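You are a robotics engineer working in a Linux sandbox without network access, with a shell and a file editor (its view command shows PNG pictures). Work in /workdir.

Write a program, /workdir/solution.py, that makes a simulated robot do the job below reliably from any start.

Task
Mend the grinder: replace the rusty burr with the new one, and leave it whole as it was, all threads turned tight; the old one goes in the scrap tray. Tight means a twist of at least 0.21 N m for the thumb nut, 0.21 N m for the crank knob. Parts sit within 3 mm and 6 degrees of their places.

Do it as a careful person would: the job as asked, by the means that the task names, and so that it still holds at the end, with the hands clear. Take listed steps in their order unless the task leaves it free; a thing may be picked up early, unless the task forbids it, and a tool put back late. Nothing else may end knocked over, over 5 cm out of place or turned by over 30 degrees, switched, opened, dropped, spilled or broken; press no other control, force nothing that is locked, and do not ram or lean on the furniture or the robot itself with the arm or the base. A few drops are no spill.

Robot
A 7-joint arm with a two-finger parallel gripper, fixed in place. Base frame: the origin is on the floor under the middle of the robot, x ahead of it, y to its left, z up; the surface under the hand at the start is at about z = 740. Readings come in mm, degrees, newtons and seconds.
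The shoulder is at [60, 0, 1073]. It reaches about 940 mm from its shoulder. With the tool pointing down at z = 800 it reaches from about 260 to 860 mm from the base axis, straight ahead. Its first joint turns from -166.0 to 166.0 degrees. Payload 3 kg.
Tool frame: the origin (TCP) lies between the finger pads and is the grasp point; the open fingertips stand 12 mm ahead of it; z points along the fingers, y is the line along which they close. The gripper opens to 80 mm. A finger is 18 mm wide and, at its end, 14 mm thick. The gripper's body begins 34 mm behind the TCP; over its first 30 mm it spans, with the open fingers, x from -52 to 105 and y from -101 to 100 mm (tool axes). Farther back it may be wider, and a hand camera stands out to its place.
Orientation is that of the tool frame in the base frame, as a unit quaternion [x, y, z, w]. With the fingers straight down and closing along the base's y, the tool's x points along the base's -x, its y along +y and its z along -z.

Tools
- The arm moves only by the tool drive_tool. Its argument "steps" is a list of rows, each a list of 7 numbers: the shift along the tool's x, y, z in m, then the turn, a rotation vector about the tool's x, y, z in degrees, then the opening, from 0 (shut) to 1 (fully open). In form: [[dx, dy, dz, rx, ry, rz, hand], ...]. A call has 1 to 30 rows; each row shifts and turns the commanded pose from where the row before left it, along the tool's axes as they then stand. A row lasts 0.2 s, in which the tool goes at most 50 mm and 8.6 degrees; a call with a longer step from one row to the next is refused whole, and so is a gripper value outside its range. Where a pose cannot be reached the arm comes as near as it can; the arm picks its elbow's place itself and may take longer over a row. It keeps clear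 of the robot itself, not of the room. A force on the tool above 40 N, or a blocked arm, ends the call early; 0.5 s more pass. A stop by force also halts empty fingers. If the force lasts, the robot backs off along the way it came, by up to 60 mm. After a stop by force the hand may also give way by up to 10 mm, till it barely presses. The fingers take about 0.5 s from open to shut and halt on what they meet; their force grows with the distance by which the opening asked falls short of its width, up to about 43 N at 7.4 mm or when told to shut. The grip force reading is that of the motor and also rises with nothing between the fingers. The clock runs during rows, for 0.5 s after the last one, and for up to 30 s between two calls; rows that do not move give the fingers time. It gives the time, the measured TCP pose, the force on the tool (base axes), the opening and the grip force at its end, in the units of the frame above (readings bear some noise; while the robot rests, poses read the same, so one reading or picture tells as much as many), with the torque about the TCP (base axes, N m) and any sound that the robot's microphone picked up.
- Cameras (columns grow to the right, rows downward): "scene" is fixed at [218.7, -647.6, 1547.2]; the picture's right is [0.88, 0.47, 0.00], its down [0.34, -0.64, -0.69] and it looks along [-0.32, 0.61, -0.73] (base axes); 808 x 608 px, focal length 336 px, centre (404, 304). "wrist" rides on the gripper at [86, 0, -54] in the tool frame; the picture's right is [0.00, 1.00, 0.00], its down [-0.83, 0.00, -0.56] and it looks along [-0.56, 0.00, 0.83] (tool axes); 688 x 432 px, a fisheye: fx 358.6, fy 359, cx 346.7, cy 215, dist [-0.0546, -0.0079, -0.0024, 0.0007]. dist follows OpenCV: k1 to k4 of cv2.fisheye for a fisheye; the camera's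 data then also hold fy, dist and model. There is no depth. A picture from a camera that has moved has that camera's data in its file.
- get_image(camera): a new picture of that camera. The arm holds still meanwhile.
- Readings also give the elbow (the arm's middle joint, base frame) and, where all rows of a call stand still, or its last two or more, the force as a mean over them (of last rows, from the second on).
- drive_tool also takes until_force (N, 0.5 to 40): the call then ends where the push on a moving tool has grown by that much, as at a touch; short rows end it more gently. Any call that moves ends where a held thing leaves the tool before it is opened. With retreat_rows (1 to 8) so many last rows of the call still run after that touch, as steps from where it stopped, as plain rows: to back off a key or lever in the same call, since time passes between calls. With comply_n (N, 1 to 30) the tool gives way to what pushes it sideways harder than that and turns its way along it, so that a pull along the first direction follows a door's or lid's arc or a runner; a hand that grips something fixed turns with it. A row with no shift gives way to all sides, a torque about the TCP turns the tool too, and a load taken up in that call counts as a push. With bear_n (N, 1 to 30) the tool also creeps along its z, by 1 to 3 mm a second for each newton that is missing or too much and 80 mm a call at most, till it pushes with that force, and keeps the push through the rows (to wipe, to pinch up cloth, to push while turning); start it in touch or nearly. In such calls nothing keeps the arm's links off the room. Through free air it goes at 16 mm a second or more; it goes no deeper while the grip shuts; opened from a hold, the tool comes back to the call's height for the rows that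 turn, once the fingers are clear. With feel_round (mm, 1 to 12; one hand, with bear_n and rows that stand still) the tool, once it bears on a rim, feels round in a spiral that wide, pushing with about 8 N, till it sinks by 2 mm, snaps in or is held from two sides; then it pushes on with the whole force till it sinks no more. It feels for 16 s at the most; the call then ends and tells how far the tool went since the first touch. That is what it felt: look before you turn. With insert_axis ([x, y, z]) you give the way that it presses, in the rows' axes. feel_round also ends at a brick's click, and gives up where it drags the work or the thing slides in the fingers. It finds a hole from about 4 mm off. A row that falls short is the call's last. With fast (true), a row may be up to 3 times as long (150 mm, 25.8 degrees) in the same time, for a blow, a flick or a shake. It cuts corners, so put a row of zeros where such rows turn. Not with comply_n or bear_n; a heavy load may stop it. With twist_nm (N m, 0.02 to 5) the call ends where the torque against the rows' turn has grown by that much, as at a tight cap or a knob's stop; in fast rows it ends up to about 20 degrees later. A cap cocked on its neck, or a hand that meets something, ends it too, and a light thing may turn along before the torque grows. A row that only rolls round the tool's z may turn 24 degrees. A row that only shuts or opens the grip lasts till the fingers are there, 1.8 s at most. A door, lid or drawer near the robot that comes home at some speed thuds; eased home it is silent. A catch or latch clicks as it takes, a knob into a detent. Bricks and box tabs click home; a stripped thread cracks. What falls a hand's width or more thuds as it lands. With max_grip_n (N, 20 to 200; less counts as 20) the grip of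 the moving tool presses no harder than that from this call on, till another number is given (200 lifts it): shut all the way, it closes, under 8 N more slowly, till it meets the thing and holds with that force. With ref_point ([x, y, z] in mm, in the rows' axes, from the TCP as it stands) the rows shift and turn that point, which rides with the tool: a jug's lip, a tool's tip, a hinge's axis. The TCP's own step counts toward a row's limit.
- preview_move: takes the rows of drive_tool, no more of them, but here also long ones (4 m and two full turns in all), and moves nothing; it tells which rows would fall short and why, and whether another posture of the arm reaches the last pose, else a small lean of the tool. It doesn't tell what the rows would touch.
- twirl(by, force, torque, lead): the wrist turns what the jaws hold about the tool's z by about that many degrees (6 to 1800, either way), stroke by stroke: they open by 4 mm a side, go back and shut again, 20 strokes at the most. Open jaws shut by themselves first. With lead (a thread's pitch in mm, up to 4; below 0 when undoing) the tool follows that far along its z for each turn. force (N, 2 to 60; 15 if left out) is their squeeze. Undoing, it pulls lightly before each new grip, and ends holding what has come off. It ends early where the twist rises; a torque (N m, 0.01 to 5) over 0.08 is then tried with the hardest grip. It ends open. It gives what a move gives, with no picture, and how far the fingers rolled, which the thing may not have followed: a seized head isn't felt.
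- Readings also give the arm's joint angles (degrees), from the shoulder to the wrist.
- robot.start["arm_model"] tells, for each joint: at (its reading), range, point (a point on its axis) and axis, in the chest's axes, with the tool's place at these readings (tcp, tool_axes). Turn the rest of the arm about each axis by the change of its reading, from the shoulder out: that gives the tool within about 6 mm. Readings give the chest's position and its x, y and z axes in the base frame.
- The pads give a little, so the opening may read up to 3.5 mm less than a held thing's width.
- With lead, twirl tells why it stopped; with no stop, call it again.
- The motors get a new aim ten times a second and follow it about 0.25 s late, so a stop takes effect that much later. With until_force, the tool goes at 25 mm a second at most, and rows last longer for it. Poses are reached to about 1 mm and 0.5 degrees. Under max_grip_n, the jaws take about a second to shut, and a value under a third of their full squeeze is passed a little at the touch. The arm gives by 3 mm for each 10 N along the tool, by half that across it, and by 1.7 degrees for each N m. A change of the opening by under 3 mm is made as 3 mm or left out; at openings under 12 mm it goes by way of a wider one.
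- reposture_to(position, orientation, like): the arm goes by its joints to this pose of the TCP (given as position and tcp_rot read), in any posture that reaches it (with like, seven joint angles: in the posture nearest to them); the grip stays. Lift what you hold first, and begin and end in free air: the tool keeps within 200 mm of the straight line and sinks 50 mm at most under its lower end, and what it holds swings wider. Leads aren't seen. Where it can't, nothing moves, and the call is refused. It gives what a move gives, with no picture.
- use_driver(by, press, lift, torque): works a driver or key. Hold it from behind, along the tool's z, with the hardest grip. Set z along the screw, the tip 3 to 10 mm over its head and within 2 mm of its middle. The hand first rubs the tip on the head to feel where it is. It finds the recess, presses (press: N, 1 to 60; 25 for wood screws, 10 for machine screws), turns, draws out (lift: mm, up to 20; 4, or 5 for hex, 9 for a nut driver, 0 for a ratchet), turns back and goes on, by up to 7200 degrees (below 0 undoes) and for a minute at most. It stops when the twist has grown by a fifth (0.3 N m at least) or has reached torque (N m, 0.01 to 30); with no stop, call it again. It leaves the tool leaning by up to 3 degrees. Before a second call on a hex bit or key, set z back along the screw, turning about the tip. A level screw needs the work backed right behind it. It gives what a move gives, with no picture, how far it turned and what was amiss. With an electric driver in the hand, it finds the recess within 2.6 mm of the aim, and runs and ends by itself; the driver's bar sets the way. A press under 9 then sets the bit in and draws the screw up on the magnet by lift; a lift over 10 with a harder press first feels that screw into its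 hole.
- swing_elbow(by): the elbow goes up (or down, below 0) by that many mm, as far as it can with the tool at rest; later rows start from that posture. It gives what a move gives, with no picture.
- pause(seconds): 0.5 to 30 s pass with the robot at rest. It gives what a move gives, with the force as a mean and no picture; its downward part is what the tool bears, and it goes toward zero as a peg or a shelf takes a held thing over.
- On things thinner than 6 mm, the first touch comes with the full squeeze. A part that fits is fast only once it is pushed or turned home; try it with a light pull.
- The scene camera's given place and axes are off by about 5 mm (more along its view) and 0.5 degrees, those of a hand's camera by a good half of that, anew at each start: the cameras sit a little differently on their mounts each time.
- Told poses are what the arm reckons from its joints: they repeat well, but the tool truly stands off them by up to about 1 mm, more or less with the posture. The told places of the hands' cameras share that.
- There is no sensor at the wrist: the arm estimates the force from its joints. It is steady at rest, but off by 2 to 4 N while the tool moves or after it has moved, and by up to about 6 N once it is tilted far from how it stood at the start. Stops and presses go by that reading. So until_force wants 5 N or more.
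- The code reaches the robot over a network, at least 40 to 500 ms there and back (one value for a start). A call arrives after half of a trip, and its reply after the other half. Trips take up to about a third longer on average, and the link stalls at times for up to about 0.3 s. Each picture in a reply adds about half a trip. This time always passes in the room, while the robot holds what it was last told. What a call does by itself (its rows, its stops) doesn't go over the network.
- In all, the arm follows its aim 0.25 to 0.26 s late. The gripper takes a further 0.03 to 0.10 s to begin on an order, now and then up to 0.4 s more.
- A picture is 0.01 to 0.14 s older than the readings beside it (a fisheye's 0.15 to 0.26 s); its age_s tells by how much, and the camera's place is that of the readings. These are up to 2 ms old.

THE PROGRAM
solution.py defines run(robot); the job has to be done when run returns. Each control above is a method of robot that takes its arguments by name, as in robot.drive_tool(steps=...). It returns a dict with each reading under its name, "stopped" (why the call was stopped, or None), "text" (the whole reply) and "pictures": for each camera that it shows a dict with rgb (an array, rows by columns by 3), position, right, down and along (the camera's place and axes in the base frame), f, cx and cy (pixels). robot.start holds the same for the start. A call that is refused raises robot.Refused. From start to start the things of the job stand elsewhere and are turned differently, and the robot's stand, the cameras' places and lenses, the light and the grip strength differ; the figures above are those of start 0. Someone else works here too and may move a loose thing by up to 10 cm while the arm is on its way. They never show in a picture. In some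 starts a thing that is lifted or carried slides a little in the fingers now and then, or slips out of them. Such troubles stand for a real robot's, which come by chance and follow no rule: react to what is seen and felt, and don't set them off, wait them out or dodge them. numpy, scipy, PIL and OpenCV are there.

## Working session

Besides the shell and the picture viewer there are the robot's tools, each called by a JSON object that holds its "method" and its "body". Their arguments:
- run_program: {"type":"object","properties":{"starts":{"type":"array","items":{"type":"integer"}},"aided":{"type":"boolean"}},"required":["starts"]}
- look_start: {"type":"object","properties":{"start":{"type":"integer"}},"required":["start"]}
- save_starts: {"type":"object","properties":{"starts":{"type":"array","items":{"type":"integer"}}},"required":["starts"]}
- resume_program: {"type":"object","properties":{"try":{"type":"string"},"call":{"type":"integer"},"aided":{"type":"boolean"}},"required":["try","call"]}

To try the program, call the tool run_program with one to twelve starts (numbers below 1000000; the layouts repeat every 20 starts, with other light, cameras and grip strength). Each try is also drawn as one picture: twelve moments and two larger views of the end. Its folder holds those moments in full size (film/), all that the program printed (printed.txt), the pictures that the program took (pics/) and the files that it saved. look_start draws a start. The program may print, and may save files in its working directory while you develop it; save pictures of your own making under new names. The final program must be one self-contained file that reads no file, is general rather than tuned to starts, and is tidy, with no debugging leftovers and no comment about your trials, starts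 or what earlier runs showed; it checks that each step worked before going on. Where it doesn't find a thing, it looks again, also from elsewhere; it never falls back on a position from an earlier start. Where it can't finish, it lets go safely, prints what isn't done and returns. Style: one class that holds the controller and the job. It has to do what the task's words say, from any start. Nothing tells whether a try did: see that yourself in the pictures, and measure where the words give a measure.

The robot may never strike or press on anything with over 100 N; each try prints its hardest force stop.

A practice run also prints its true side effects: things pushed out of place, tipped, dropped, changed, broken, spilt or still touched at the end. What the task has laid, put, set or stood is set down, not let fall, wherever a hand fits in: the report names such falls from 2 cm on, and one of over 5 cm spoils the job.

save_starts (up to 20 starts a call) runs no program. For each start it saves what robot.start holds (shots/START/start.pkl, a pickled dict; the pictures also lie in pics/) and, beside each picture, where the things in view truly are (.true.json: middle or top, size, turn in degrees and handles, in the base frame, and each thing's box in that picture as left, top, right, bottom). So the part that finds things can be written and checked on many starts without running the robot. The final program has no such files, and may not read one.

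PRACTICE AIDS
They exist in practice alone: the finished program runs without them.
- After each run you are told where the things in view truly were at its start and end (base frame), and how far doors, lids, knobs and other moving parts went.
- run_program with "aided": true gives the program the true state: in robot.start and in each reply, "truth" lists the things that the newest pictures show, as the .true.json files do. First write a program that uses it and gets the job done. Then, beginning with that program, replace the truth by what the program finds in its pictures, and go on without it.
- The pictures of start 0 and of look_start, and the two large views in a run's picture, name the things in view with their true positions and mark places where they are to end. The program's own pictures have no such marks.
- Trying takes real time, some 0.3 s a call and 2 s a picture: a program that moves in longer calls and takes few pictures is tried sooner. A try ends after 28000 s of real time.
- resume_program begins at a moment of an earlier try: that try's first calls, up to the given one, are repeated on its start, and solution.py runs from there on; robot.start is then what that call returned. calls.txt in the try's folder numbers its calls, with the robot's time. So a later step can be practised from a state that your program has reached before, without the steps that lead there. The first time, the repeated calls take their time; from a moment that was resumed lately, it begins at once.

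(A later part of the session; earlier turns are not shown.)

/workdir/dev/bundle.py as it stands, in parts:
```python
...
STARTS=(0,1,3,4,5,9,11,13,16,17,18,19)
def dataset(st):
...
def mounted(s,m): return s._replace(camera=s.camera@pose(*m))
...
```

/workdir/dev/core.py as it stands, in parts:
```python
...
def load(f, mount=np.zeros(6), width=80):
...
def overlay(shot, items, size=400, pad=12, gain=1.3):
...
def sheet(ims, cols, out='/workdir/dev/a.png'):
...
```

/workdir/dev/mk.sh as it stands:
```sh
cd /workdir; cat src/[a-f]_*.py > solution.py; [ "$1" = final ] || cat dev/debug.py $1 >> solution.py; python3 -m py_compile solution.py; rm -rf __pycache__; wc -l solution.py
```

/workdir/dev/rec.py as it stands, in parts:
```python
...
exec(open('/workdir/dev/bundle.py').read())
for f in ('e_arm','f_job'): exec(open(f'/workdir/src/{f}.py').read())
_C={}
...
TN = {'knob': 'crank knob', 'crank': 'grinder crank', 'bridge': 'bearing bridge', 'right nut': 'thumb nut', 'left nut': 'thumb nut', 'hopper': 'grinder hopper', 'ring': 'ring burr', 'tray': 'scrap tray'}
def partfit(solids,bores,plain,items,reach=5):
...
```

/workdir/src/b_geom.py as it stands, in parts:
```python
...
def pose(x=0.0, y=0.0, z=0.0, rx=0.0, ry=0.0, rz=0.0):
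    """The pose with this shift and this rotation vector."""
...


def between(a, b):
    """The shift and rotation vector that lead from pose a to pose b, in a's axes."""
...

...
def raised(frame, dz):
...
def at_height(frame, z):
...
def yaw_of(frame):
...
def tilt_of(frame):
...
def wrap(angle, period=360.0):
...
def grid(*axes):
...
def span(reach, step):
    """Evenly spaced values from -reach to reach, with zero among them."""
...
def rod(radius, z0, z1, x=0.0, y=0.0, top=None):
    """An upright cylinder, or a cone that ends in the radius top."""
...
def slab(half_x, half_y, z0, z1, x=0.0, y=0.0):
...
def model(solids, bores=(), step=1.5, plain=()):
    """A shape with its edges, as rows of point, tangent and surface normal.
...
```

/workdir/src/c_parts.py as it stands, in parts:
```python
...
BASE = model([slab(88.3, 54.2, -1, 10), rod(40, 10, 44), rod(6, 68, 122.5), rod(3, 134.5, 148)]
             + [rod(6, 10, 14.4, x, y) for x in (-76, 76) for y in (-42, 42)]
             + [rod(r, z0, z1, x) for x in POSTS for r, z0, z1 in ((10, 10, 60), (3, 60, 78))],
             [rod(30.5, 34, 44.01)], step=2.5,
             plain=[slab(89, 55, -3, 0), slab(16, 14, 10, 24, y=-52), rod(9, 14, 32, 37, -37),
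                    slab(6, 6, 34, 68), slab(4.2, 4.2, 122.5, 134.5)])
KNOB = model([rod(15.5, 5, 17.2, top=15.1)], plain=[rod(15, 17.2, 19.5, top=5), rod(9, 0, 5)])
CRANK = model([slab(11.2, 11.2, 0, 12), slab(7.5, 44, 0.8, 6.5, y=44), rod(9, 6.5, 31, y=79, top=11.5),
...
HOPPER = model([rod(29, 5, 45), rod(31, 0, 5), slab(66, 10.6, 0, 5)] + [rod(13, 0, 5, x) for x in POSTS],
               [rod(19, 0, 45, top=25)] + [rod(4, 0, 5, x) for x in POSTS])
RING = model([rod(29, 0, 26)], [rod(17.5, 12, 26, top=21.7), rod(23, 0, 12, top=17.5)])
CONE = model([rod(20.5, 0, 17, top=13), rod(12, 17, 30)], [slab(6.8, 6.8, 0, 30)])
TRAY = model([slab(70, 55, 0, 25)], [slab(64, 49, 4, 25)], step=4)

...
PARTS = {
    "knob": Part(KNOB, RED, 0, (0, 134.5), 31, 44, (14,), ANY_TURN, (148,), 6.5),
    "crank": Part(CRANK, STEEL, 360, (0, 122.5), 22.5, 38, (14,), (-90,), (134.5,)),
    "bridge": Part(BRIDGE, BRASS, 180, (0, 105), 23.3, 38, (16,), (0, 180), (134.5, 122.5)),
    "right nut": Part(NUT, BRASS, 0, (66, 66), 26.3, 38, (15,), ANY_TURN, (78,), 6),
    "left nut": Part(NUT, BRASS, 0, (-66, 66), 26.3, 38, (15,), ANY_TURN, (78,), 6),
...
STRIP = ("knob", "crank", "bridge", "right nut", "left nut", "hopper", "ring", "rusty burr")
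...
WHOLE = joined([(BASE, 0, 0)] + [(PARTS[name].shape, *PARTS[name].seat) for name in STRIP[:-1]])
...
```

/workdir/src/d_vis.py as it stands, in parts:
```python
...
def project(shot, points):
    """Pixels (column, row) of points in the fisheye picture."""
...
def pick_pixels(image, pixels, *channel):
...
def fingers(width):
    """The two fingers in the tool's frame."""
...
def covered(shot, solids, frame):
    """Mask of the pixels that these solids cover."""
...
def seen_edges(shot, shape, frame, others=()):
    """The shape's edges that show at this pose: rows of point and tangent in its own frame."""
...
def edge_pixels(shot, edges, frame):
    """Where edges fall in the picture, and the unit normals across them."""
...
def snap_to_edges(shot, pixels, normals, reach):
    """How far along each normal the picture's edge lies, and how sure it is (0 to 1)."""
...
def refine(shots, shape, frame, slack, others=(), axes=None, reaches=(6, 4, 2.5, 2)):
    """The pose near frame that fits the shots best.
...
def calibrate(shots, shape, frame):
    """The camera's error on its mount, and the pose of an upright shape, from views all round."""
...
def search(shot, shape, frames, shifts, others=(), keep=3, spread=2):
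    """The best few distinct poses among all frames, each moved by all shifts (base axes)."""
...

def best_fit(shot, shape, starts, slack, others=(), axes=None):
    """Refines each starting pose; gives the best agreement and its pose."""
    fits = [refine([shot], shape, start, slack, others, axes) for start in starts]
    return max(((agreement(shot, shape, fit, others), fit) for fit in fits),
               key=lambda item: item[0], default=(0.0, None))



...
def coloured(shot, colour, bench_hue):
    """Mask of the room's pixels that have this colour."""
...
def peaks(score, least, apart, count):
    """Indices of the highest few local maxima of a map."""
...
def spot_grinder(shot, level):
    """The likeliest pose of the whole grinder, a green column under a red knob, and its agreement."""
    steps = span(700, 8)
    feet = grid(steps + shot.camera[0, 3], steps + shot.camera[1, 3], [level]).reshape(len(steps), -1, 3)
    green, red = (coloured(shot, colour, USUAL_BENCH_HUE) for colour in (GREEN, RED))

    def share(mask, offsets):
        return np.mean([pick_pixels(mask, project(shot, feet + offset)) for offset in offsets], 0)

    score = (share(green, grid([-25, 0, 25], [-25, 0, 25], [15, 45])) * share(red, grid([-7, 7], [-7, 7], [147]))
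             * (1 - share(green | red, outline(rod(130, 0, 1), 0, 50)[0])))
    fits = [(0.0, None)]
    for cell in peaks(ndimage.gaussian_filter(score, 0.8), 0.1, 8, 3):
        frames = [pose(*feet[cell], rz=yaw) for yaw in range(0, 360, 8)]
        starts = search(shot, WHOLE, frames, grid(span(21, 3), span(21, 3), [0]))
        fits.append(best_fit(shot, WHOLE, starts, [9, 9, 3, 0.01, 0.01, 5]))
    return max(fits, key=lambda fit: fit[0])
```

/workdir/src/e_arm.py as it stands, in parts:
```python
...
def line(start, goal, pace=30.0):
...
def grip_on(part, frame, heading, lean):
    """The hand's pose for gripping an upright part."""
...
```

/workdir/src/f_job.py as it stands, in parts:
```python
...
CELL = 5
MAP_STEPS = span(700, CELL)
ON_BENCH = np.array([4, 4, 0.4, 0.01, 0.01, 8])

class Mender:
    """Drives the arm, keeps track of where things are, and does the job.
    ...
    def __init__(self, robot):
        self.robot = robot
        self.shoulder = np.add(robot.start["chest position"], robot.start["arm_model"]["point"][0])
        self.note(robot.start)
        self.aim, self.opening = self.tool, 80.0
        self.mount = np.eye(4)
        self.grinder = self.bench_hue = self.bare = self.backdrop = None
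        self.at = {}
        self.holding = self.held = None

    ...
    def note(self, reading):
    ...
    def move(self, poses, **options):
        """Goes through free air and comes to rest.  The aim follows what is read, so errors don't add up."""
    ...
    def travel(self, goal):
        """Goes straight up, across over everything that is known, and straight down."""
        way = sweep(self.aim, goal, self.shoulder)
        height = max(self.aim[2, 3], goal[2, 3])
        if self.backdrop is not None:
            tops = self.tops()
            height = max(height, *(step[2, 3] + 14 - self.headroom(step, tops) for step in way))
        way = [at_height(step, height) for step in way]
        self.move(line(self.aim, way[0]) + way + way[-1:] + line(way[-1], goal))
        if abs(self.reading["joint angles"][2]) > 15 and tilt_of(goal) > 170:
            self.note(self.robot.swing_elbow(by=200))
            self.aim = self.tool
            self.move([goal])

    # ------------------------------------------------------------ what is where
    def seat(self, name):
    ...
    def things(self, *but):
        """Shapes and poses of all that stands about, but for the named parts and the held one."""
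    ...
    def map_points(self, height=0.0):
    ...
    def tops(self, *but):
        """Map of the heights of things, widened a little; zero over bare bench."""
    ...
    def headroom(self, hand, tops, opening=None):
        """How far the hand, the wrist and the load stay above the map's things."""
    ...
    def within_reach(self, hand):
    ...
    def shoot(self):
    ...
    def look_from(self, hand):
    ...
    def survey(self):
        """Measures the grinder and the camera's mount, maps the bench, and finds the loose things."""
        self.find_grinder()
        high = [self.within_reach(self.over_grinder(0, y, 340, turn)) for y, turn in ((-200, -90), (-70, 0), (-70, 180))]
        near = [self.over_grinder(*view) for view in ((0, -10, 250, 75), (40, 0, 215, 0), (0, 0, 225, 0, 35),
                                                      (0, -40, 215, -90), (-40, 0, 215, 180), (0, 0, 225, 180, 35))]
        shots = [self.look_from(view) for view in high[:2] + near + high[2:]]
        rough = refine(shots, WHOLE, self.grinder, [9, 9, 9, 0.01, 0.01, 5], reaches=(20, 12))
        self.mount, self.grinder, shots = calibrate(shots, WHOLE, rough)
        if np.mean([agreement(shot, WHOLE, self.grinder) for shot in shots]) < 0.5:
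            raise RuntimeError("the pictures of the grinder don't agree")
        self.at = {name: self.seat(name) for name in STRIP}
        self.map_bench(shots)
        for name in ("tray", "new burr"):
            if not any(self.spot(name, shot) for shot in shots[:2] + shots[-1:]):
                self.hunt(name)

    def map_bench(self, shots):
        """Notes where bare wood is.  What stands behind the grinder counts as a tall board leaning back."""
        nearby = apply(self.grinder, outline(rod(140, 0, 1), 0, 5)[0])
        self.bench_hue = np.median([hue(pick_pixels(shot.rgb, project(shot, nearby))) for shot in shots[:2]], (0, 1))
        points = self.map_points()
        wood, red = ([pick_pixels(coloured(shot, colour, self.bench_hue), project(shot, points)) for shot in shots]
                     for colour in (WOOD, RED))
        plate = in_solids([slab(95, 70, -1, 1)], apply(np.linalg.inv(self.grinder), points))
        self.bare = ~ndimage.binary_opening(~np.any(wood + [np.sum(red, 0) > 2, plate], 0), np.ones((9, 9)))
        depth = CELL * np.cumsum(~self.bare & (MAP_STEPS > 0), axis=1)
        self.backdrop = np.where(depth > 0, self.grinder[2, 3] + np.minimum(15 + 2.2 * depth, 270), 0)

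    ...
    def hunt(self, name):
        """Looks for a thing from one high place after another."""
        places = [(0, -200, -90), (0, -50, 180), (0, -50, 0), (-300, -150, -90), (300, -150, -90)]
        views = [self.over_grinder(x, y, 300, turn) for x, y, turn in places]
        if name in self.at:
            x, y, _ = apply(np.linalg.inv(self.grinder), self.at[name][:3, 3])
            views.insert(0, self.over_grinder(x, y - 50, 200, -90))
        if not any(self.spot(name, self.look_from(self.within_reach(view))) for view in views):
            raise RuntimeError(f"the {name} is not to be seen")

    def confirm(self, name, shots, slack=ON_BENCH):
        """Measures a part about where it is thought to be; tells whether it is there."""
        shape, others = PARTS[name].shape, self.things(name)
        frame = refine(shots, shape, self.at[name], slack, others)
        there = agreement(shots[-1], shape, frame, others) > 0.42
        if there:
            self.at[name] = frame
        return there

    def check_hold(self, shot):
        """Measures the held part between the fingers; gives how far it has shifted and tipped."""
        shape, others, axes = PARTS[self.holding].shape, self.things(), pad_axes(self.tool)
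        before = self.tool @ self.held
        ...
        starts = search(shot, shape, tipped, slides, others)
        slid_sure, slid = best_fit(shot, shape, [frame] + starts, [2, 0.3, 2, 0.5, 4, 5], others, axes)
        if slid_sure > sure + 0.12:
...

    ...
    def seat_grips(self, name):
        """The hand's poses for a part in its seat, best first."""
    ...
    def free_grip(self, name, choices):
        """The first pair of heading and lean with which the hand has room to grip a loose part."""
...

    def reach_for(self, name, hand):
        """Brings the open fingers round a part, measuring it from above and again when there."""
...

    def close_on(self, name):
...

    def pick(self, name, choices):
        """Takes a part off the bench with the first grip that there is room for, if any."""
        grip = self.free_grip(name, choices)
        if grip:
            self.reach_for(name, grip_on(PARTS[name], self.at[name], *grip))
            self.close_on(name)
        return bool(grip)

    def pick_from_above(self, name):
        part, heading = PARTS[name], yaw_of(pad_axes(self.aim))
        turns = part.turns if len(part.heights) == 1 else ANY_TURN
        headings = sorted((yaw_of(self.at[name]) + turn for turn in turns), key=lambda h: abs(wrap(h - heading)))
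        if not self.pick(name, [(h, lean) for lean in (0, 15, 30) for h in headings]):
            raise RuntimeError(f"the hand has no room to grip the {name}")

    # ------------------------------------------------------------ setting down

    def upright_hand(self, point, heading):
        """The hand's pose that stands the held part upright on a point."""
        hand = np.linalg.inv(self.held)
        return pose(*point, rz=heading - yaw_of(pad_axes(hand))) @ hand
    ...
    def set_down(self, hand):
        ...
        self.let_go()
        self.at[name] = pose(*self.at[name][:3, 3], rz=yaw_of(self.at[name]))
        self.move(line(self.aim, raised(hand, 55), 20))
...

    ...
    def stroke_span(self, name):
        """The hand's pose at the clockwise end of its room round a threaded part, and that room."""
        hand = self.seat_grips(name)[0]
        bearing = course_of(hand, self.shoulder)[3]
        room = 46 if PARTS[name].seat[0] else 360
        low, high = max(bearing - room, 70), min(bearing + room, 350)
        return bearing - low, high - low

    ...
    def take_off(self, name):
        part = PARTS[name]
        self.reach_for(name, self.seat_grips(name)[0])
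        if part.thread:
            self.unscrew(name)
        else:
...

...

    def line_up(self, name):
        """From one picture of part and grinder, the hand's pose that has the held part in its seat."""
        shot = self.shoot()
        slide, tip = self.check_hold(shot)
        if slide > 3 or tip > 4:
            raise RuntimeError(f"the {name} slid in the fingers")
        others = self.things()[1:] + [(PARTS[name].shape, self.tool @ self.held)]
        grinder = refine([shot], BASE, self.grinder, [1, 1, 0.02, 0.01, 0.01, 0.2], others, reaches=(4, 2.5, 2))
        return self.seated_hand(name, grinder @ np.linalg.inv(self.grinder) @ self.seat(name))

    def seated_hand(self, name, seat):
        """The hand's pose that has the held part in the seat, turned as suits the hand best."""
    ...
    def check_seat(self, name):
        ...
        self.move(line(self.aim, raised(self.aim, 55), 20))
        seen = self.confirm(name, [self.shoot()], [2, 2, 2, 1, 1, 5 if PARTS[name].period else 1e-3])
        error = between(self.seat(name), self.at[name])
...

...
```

View /workdir/dev/a.png

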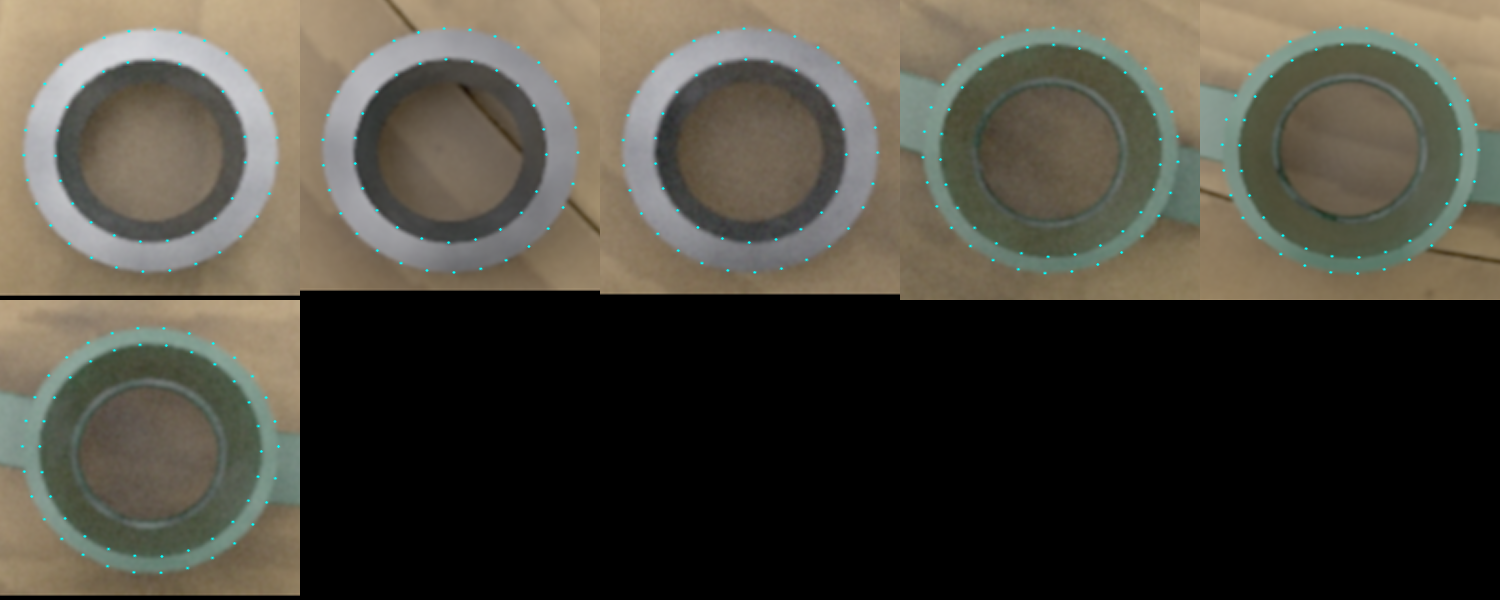

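```bash
cd /workdir && cat > dev/ed.py <<'EOF'
import re
def sub(f,a,b,n=1):
    f='/workdir/src/'+f+'.py' if '/' not in f else f
    s=open(f).read(); assert s.count(a)>=1 and (n==0 or s.count(a)==n),(f,s.count(a),a[:60]); open(f,'w').write(s.replace(a,b))
def put(f,code,old=None,after=None):
    """replace (or add) a def by name"""
    f='/workdir/src/'+f+'.py'; s=open(f).read(); code=code.strip('\n')
    def where(name):
        m=re.search(r'^( *)def %s\('%name,s,re.M); ind=m.group(1)
        e=re.compile(r'\n+(?= {0,%d}\S)|\n*\Z'%len(ind)).search(s,m.end()); return m.start(),e.start(),ind
    if after:
        a,b,ind=where(after); s=s[:b]+('\n\n' if ind else '\n\n\n')+code+s[b:]
    else:
        a,b,ind=where(old or re.search(r'def (\w+)\(',code).group(1))
        s=s[:a]+code+s[b:] if code else s[:a].rstrip('\n')+s[b:]
    open(f,'w').write(s)
EOF
python3 - <<'EOF'
exec(open('dev/ed.py').read())
sub('c_parts',"[rod(17.5, 12, 26, top=21.7), rod(23, 0, 12, top=17.5)]","[rod(17, 20, 26, top=21.6), rod(23, 0, 20, top=17)]")
sub('c_parts',"[rod(19, 0, 45, top=25)]","[rod(21.7, 5, 45, top=25.1), rod(20, 0, 5)]")
sub('c_parts',"rod(15.5, 5, 17.2, top=15.1)], plain=[rod(15, 17.2","rod(15.4, 5.1, 17.1, top=15)], plain=[rod(14.9, 17.1")
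put('d_vis','''
def agreement(shots, shape, frame, others=()):
    """The share of the shape's edges that the shots show at this pose."""
    views = [(shot, seen_edges(shot, shape, frame, others)) for shot in shots]
    found = [snap_to_edges(shot, *edge_pixels(shot, edges, frame), 3) for shot, edges in views if len(edges) > 20]
    offset, sure = np.hstack(found + [np.zeros((2, 1))])
    return float(np.mean(sure * np.exp(-(offset / 1.5) ** 4)))
''')
put('d_vis','''
def best_fit(shots, shape, starts, slack, others=(), axes=None):
    """Refines each starting pose; gives the best agreement and its pose."""
    fits = [refine(shots, shape, start, slack, others, axes) for start in starts]
    return max(((agreement(shots, shape, fit, others), fit) for fit in fits),
               key=lambda item: item[0], default=(0.0, None))
''')
sub('d_vis','''    fits = [(0.0, None)]
    for cell in peaks(ndimage.gaussian_filter(score, 0.8), 0.1, 8, 3):
        frames = [pose(*feet[cell], rz=yaw) for yaw in range(0, 360, 8)]
        starts = search(shot, WHOLE, frames, grid(span(21, 3), span(21, 3), [0]))
        fits.append(best_fit(shot, WHOLE, starts, [9, 9, 3, 0.01, 0.01, 5]))
    return max(fits, key=lambda fit: fit[0])''','''    starts = []
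    for cell in peaks(ndimage.gaussian_filter(score, 0.8), 0.1, 8, 3):
        frames = [pose(*feet[cell], rz=yaw) for yaw in range(0, 360, 8)]
        starts += search(shot, WHOLE, frames, grid(span(21, 3), span(21, 3), [0]))
    return best_fit([shot], WHOLE, starts, [9, 9, 3, 0.01, 0.01, 5])''')
sub('f_job',"np.mean([agreement(shot, WHOLE, self.grinder) for shot in shots])","agreement(shots, WHOLE, self.grinder)")
sub('f_job',"not any(self.spot(name, shot) for shot in shots[:2] + shots[-1:])","not self.spot(name, shots[:2] + shots[-1:])")
sub('f_job',"self.spot(name, self.look_from(self.within_reach(view)))","self.spot(name, [self.look_from(self.within_reach(view))])")
sub('f_job',"best_fit(shot, shape,","best_fit([shot], shape,",2)
sub('f_job',"agreement(shots[-1], shape","agreement(shots[-1:], shape")
sub('f_job','''        if abs(self.reading["joint angles"][2]) > 15 and tilt_of(goal) > 170:
            self.note(self.robot.swing_elbow(by=200))
            self.aim = self.tool
            self.move([goal])
''','')
sub('f_job','''        rough = refine(shots, WHOLE, self.grinder, [9, 9, 9, 0.01, 0.01, 5], reaches=(20, 12))
        self.mount, self.grinder, shots = calibrate(shots, WHOLE, rough)''','''        rough = refine(shots, WHOLE, self.grinder, [9, 9, 9, 0.01, 0.01, 5], reaches=(20, 12))
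        self.mount, self.grinder, shots = calibrate(shots, WHOLE, upright(rough))''')
put('b_geom','''
def upright(frame):
    return pose(*frame[:3, 3], rz=yaw_of(frame))
''',after='tilt_of')
sub('f_job',"pose(*self.at[name][:3, 3], rz=yaw_of(self.at[name]))","upright(self.at[name])")
sub('f_job',"        self.backdrop = np.where(","        self.bare &= depth == 0\n        self.backdrop = np.where(")
put('f_job','''
    def spot(self, name, shots):
        """Looks for a thing all over the bench: first by its colour, then by its edges."""
        part, others = PARTS[name], self.things(name)
        body = part.shape.solids[0]
        starts = []
        for shot in shots:
            mask = coloured(shot, part.colour, self.bench_hue) | (shot.room & (shot.rgb[..., 1] > 240))
            for shape, frame in others:
                mask &= ~covered(shot, shape.solids, frame)
            score = pick_pixels(mask, project(shot, self.map_points(body.z1))) * self.bare
            score = ndimage.gaussian_filter(score.astype(float), 0.7 * body.a / CELL)
            for cell in peaks(score, 0.1, 6, 3):
                frames = [pose(*self.map_points()[cell], rz=yaw) for yaw in range(0, part.period or 1, 10)]
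                starts += search(shot, part.shape, frames, grid(span(30, 2), span(30, 2), [0]), others, keep=2)
        sure, frame = best_fit(shots, part.shape, starts, ON_BENCH, others)
        if sure > 0.5:
            self.at[name] = frame
        return sure > 0.5
''')
EOF
cat > dev/g9.py <<'EOF'
exec(open('dev/rec.py').read())
cal=pickle.load(open('dev/cal.pkl','rb')); ims=[]; VT=[]; VC=[]
for st in STARTS:
    S,T,G=dataset(st); x,F=cal[st]; S={k:mounted(s,x[:6]) for k,s in S.items()}
    m=Mender.__new__(Mender); m.grinder=F; m.holding=None; m.at={k:m.seat(k) for k in STRIP}
    t=T['scrap tray']; VT+=[(S[k],pose(*t['centre'][:2],F[2,3],rz=t['yaw']),[.5,.5,.1,.01,.01,.5],m.things()) for k in ('s0','s1','s2','t')]
    t=T['new burr']; VC+=[(S[k],pose(*t['centre'][:2],F[2,3],rz=t['yaw']),[.5,.5,.1,.01,.01,.5],m.things()) for k in ('b','d-90','d80','t')]
def show(res,k=4):
    print(np.array([agreement([s],sh,F,o) for s,sh,F,o,d in res]), np.mean([d for *_,d in res],0))
    for s,sh,F,o,d in res[::max(1,len(res)//k)][:k]: ims.append(overlay(s,[(sh,F,o)],size=380))
show(partfit([slab(70,55,0,25)],[slab(64,49,4,25)],[],VT,4))
show(partfit([rod(20.5, 0, 17, top=13), rod(12, 17, 30)], [slab(6.8, 6.8, 0, 30)],[],VC,3))
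sheet(ims,4)
EOF
python3 dev/g9.py
```

```text
x 70.0 z0.0 @0,0                         n 2194 sure 0.77 [-0.87  2.08]
y 55.0 z0.0 @0,0                         n 2722 sure 0.69 [-0.9  3. ]
x 70.0 z25.0 @0,0                        n 5113 sure 0.38 [-0.92 -1.79]
y 55.0 z25.0 @0,0                        n 6515 sure 0.42 [-0.94 -1.65]
x 64.0 z4.0 @0,0                         n 2350 sure 0.81 [-0.42  3.07]
y 49.0 z4.0 @0,0                         n 3096 sure 0.78 [0.13 2.6 ]
x 64.0 z25.0 @0,0                        n 4604 sure 0.51 [1.6  0.02]
y 49.0 z25.0 @0,0                        n 5977 sure 0.51 [1.08 1.14]
[0.5  0.68 0.58 0.55 0.52 0.47 0.57 0.62 0.57 0.55 0.57 0.53 0.5  0.54 0.62 0.65 0.53 0.5  0.54 0.54 0.59 0.53 0.5  0.55 0.53 0.45 0.56 0.55 0.51 0.54 0.52 0.49 0.5  0.55 0.57 0.51 0.52 0.48] [-0.97  0.5   0.08  0.    0.   -0.06]
rim r20.5 z0.0 @0,0                      n 2264 sure 0.73 [0.11 1.01]
rim r13.0 z17.0 @0,0                     n 1245 sure 0.28 [-0.66  2.12]
rim r12.0 z17.0 @0,0                     n  982 sure 0.52 [-0.47  0.83]
rim r12.0 z30.0 @0,0                     n 1888 sure 0.67 [ 0.17 -0.59]
x 6.8 z0.0 @0,0                          n   19 sure 0.63 [ 0.02 -0.97]
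y 6.8 z0.0 @0,0                          n   33 sure 0.70 [-0.07  0.17]
x 6.8 z30.0 @0,0                         n  536 sure 0.63 [-0.59 -0.36]
y 6.8 z30.0 @0,0                         n  529 sure 0.62 [-0.58 -0.36]
wall r20.5-13.0 z0.0-17.0 @0,0           n  828 sure 0.36 [0.59 0.26]
wall r12.0-12.0 z17.0-30.0 @0,0          n 1264 sure 0.72 [-0.05  0.  ]
[0.68 0.63 0.66 0.69 0.82 0.61 0.77 0.68 0.64 0.66 0.68 0.7  0.66 0.7  0.75 0.7  0.76 0.77 0.76 0.68 0.74 0.71 0.64 0.75 0.6  0.63 0.69 0.74 0.67 0.68 0.66 0.91 0.6  0.68 0.61 0.64 0.8  0.65 0.69
 0.64 0.65] [-0.15 -0.22  0.01 -0.    0.    0.  ]
```

View /workdir/dev/a.png

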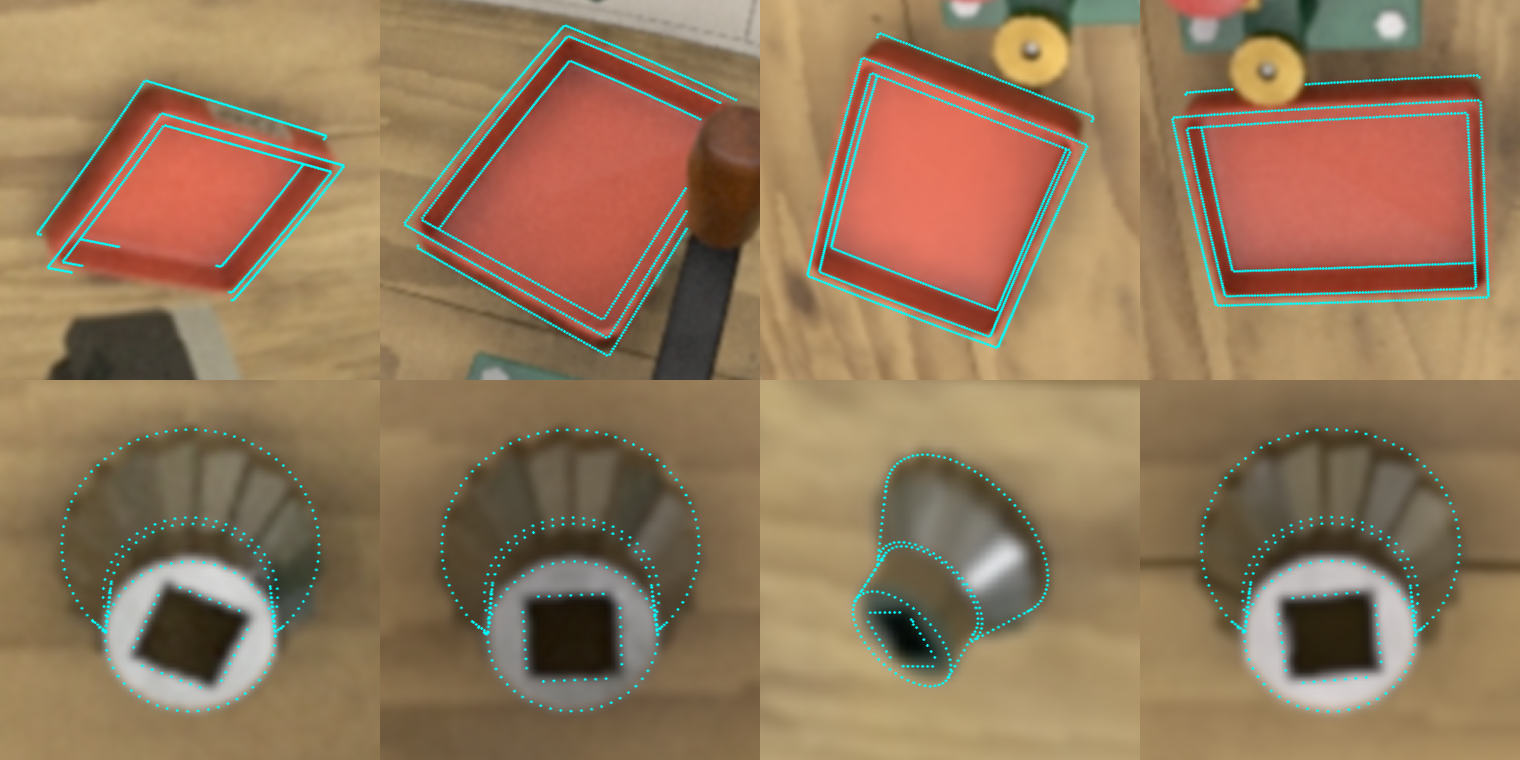

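```bash
cd /workdir && python3 - <<'EOF'
exec(open('dev/ed.py').read())
sub('c_parts',"CONE = model([rod(20.5, 0, 17, top=13), rod(12, 17, 30)], [slab(6.8, 6.8, 0, 30)])","CONE = model([rod(20.4, 0, 3), rod(20.4, 3, 19, top=12), rod(12, 19, 29.8)], [slab(6.5, 6.5, 0, 29.8)])")
sub('c_parts',"TRAY = model([slab(70, 55, 0, 25)], [slab(64, 49, 4, 25)], step=4)","TRAY = model([slab(68.5, 53.5, 1, 23.5)], [slab(65, 50, 5, 23.5)], step=4)")
sub('f_job',"        self.at = {}\n","        self.at, self.mounted = {}, set(STRIP)\n")
put('f_job','''
    def seen_seat(self, name, shot):
        """A part's seat as this shot shows the grinder, which takes out the arm's error in this posture."""
        others = self.things()[1:] + ([(PARTS[name].shape, self.tool @ self.held)] if self.holding else [])
        grinder = refine([shot], BASE, self.grinder, [1, 1, 0.02, 1e-3, 1e-3, 0.2], others, reaches=(4, 2.5, 2))
        return grinder @ np.linalg.inv(self.grinder) @ self.seat(name)
''',after='confirm')
put('f_job','''
    def line_up(self, name):
        """From one picture of part and grinder, the hand's pose that has the held part in its seat."""
        shot = self.shoot()
        slide, tip = self.check_hold(shot)
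        if slide > 3 or tip > 4:
            raise RuntimeError(f"the {name} slid in the fingers")
        return self.seated_hand(name, self.seen_seat(name, shot))
''')
put('f_job','''
    def look_before(self, name, hand):
        """Opens the fingers for a part and looks down at it from over the hand's pose for gripping it."""
        self.opening = PARTS[name].opening
        view = raised(hand, 55) @ pose(x=-45 * (tilt_of(hand) > 170))
        return self.look_from(raised(view, max(0, 14 - self.headroom(view, self.tops(), self.opening))))

    def lower_to(self, hand):
        above, near = at_height(hand, self.aim[2, 3]), raised(hand, 28)
        self.move(line(self.aim, above) + [above] + line(above, near))
        self.move(line(self.aim, hand), until_force=12)
''',old='reach_for')
put('f_job','''
    def pick(self, name, choices):
        """Takes a loose part with the first grip that there is room for, if any.

        The part is measured from above, and again when it stands between the fingers.
        """
        grip = self.free_grip(name, choices)
        if not grip:
            return False
        hand = grip_on(PARTS[name], self.at[name], *grip)
        onto = np.linalg.inv(self.at[name]) @ hand
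        shots = [self.look_before(name, hand)]
        if self.confirm(name, shots):
            self.lower_to(self.at[name] @ onto)
            if self.confirm(name, shots + [self.shoot()]):
                self.move([self.at[name] @ onto])
                self.close_on(name)
                return True
        raise RuntimeError(f"the {name} is not where it was")
''')
sub('f_job','''        frame = refine(shots, shape, self.at[name], slack, others)
''','''        frame = refine(shots, shape, self.at[name], [*slack[:5], slack[5] if PARTS[name].period else 1e-3], others)
''')
sub('f_job',"[2, 2, 2, 1, 1, 5 if PARTS[name].period else 1e-3]","[2, 2, 2, 1, 1, 5]")
sub('f_job','''        self.reach_for(name, self.seat_grips(name)[0])
''','''        hand = self.seat_grips(name)[0]
        drift = self.seen_seat(name, self.look_before(name, hand)) @ np.linalg.inv(self.seat(name))
        self.at[name] = drift @ self.at[name]
        self.lower_to(drift @ hand)
''')
sub('f_job',"ON_BENCH = np.array([4, 4, 0.4, 0.01, 0.01, 8])","ON_BENCH = (4, 4, 0.1, 1e-3, 1e-3, 8)")
sub('f_job','''        sure, frame = best_fit([shot], shape, [before], [0.5, 0.3, 0.1, 0.1, 0.2, 5], others, axes)''','''        spin = 5 if PARTS[self.holding].period else 1e-3
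        sure, frame = best_fit([shot], shape, [before], [0.5, 0.3, 0.05, 0.02, 0.02, spin], others, axes)''')
sub('f_job',"[2, 0.3, 2, 0.5, 4, 5]","[2, 0.3, 2, 0.2, 4, spin]")
EOF
cat > dev/g9.py <<'EOF'
exec(open('dev/rec.py').read())
cal=pickle.load(open('dev/cal.pkl','rb'))
_a=agreement; AG=[]
def agreement(sh,shape,F,*a): v=_a(sh,shape,F,*a); AG.append((v,F)); return v
for st in STARTS:
    S,T,G=dataset(st); x,F=cal[st]; S={k:mounted(s,x[:6]) for k,s in S.items()}
    m=Mender.__new__(Mender); m.grinder=F; m.holding=None; m.at={k:m.seat(k) for k in STRIP}
    shots=[S[k] for k in ('s0','s2','c80','d0','d-90','d-180','s1')]; m.map_bench(shots)
    for n in ('tray','new burr'):
        AG.clear(); t0=time.time(); ok=m.spot(n,shots[:2]+shots[-1:]); t=T[TN.get(n,n)]; P=pose(*t['centre'][:2],740,rz=t['yaw'])
        print(st,n,ok,ok and (between(P,m.at[n])[:2],round(wrap(yaw_of(m.at[n])-t['yaw'],PARTS[n].period))),'true %.2f false %.2f'%tuple(max([0]+[v for v,F in AG if (np.linalg.norm((F-P)[:2,3])<8)==k]) for k in (True,False)),'%.1fs'%(time.time()-t0),end=' | ')
    print()
EOF
python3 dev/g9.py; sh dev/mk.sh
```

```text
0 tray True (array([ 0.9 , -0.41]), 1) true 0.74 false 0.51 4.2s | 0 new burr False False true 0.00 false 0.35 6.4s | 
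1 tray True (array([-0.32,  0.18]), 1) true 0.71 false 0.00 3.8s | 1 new burr False False true 0.00 false 0.46 4.9s | 
3 tray True (array([-1.5 ,  1.22]), 0) true 0.73 false 0.51 5.8s | 3 new burr True (array([-0.97, -0.15]), 1) true 0.88 false 0.38 5.0s | 
4 tray True (array([0.02, 1.02]), 0) true 0.70 false 0.31 3.4s | 4 new burr True (array([ 0.67, -0.25]), 5) true 0.86 false 0.42 4.4s | 
5 tray True (array([ 0.48, -1.  ]), 0) true 0.75 false 0.47 3.6s | 5 new burr False False true 0.00 false 0.44 3.7s | 
9 tray True (array([-0.81,  2.58]), 0) true 0.77 false 0.56 3.8s | 9 new burr False False true 0.00 false 0.46 6.7s | 
11 tray True (array([-1.11,  0.23]), -1) true 0.70 false 0.00 4.4s | 11 new burr True (array([344.46, 772.66]), 38) true 0.00 false 0.59 5.8s | 
13 tray True (array([1.78, 0.04]), -1) true 0.70 false 0.42 4.8s | 13 new burr False False true 0.00 false 0.36 6.2s | 
16 tray True (array([-1.61,  0.03]), 0) true 0.71 false 0.45 5.0s | 16 new burr False False true 0.00 false 0.33 6.1s | 
17 tray True (array([0.64, 0.62]), 0) true 0.70 false 0.44 4.9s | 17 new burr True (array([ 0.23, -0.69]), -4) true 0.91 false 0.33 5.7s | 
18 tray True (array([-0.6 , -0.84]), 0) true 0.72 false 0.41 5.3s | 18 new burr True (array([0.78, 0.26]), -14) true 0.86 false 0.40 6.9s | 
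19 tray True (array([1.07, 1.81]), 0) true 0.71 false 0.00 4.8s | 19 new burr True (array([-0.32,  0.21]), 3) true 0.84 false 0.36 5.9s | 
1154 solution.py
```

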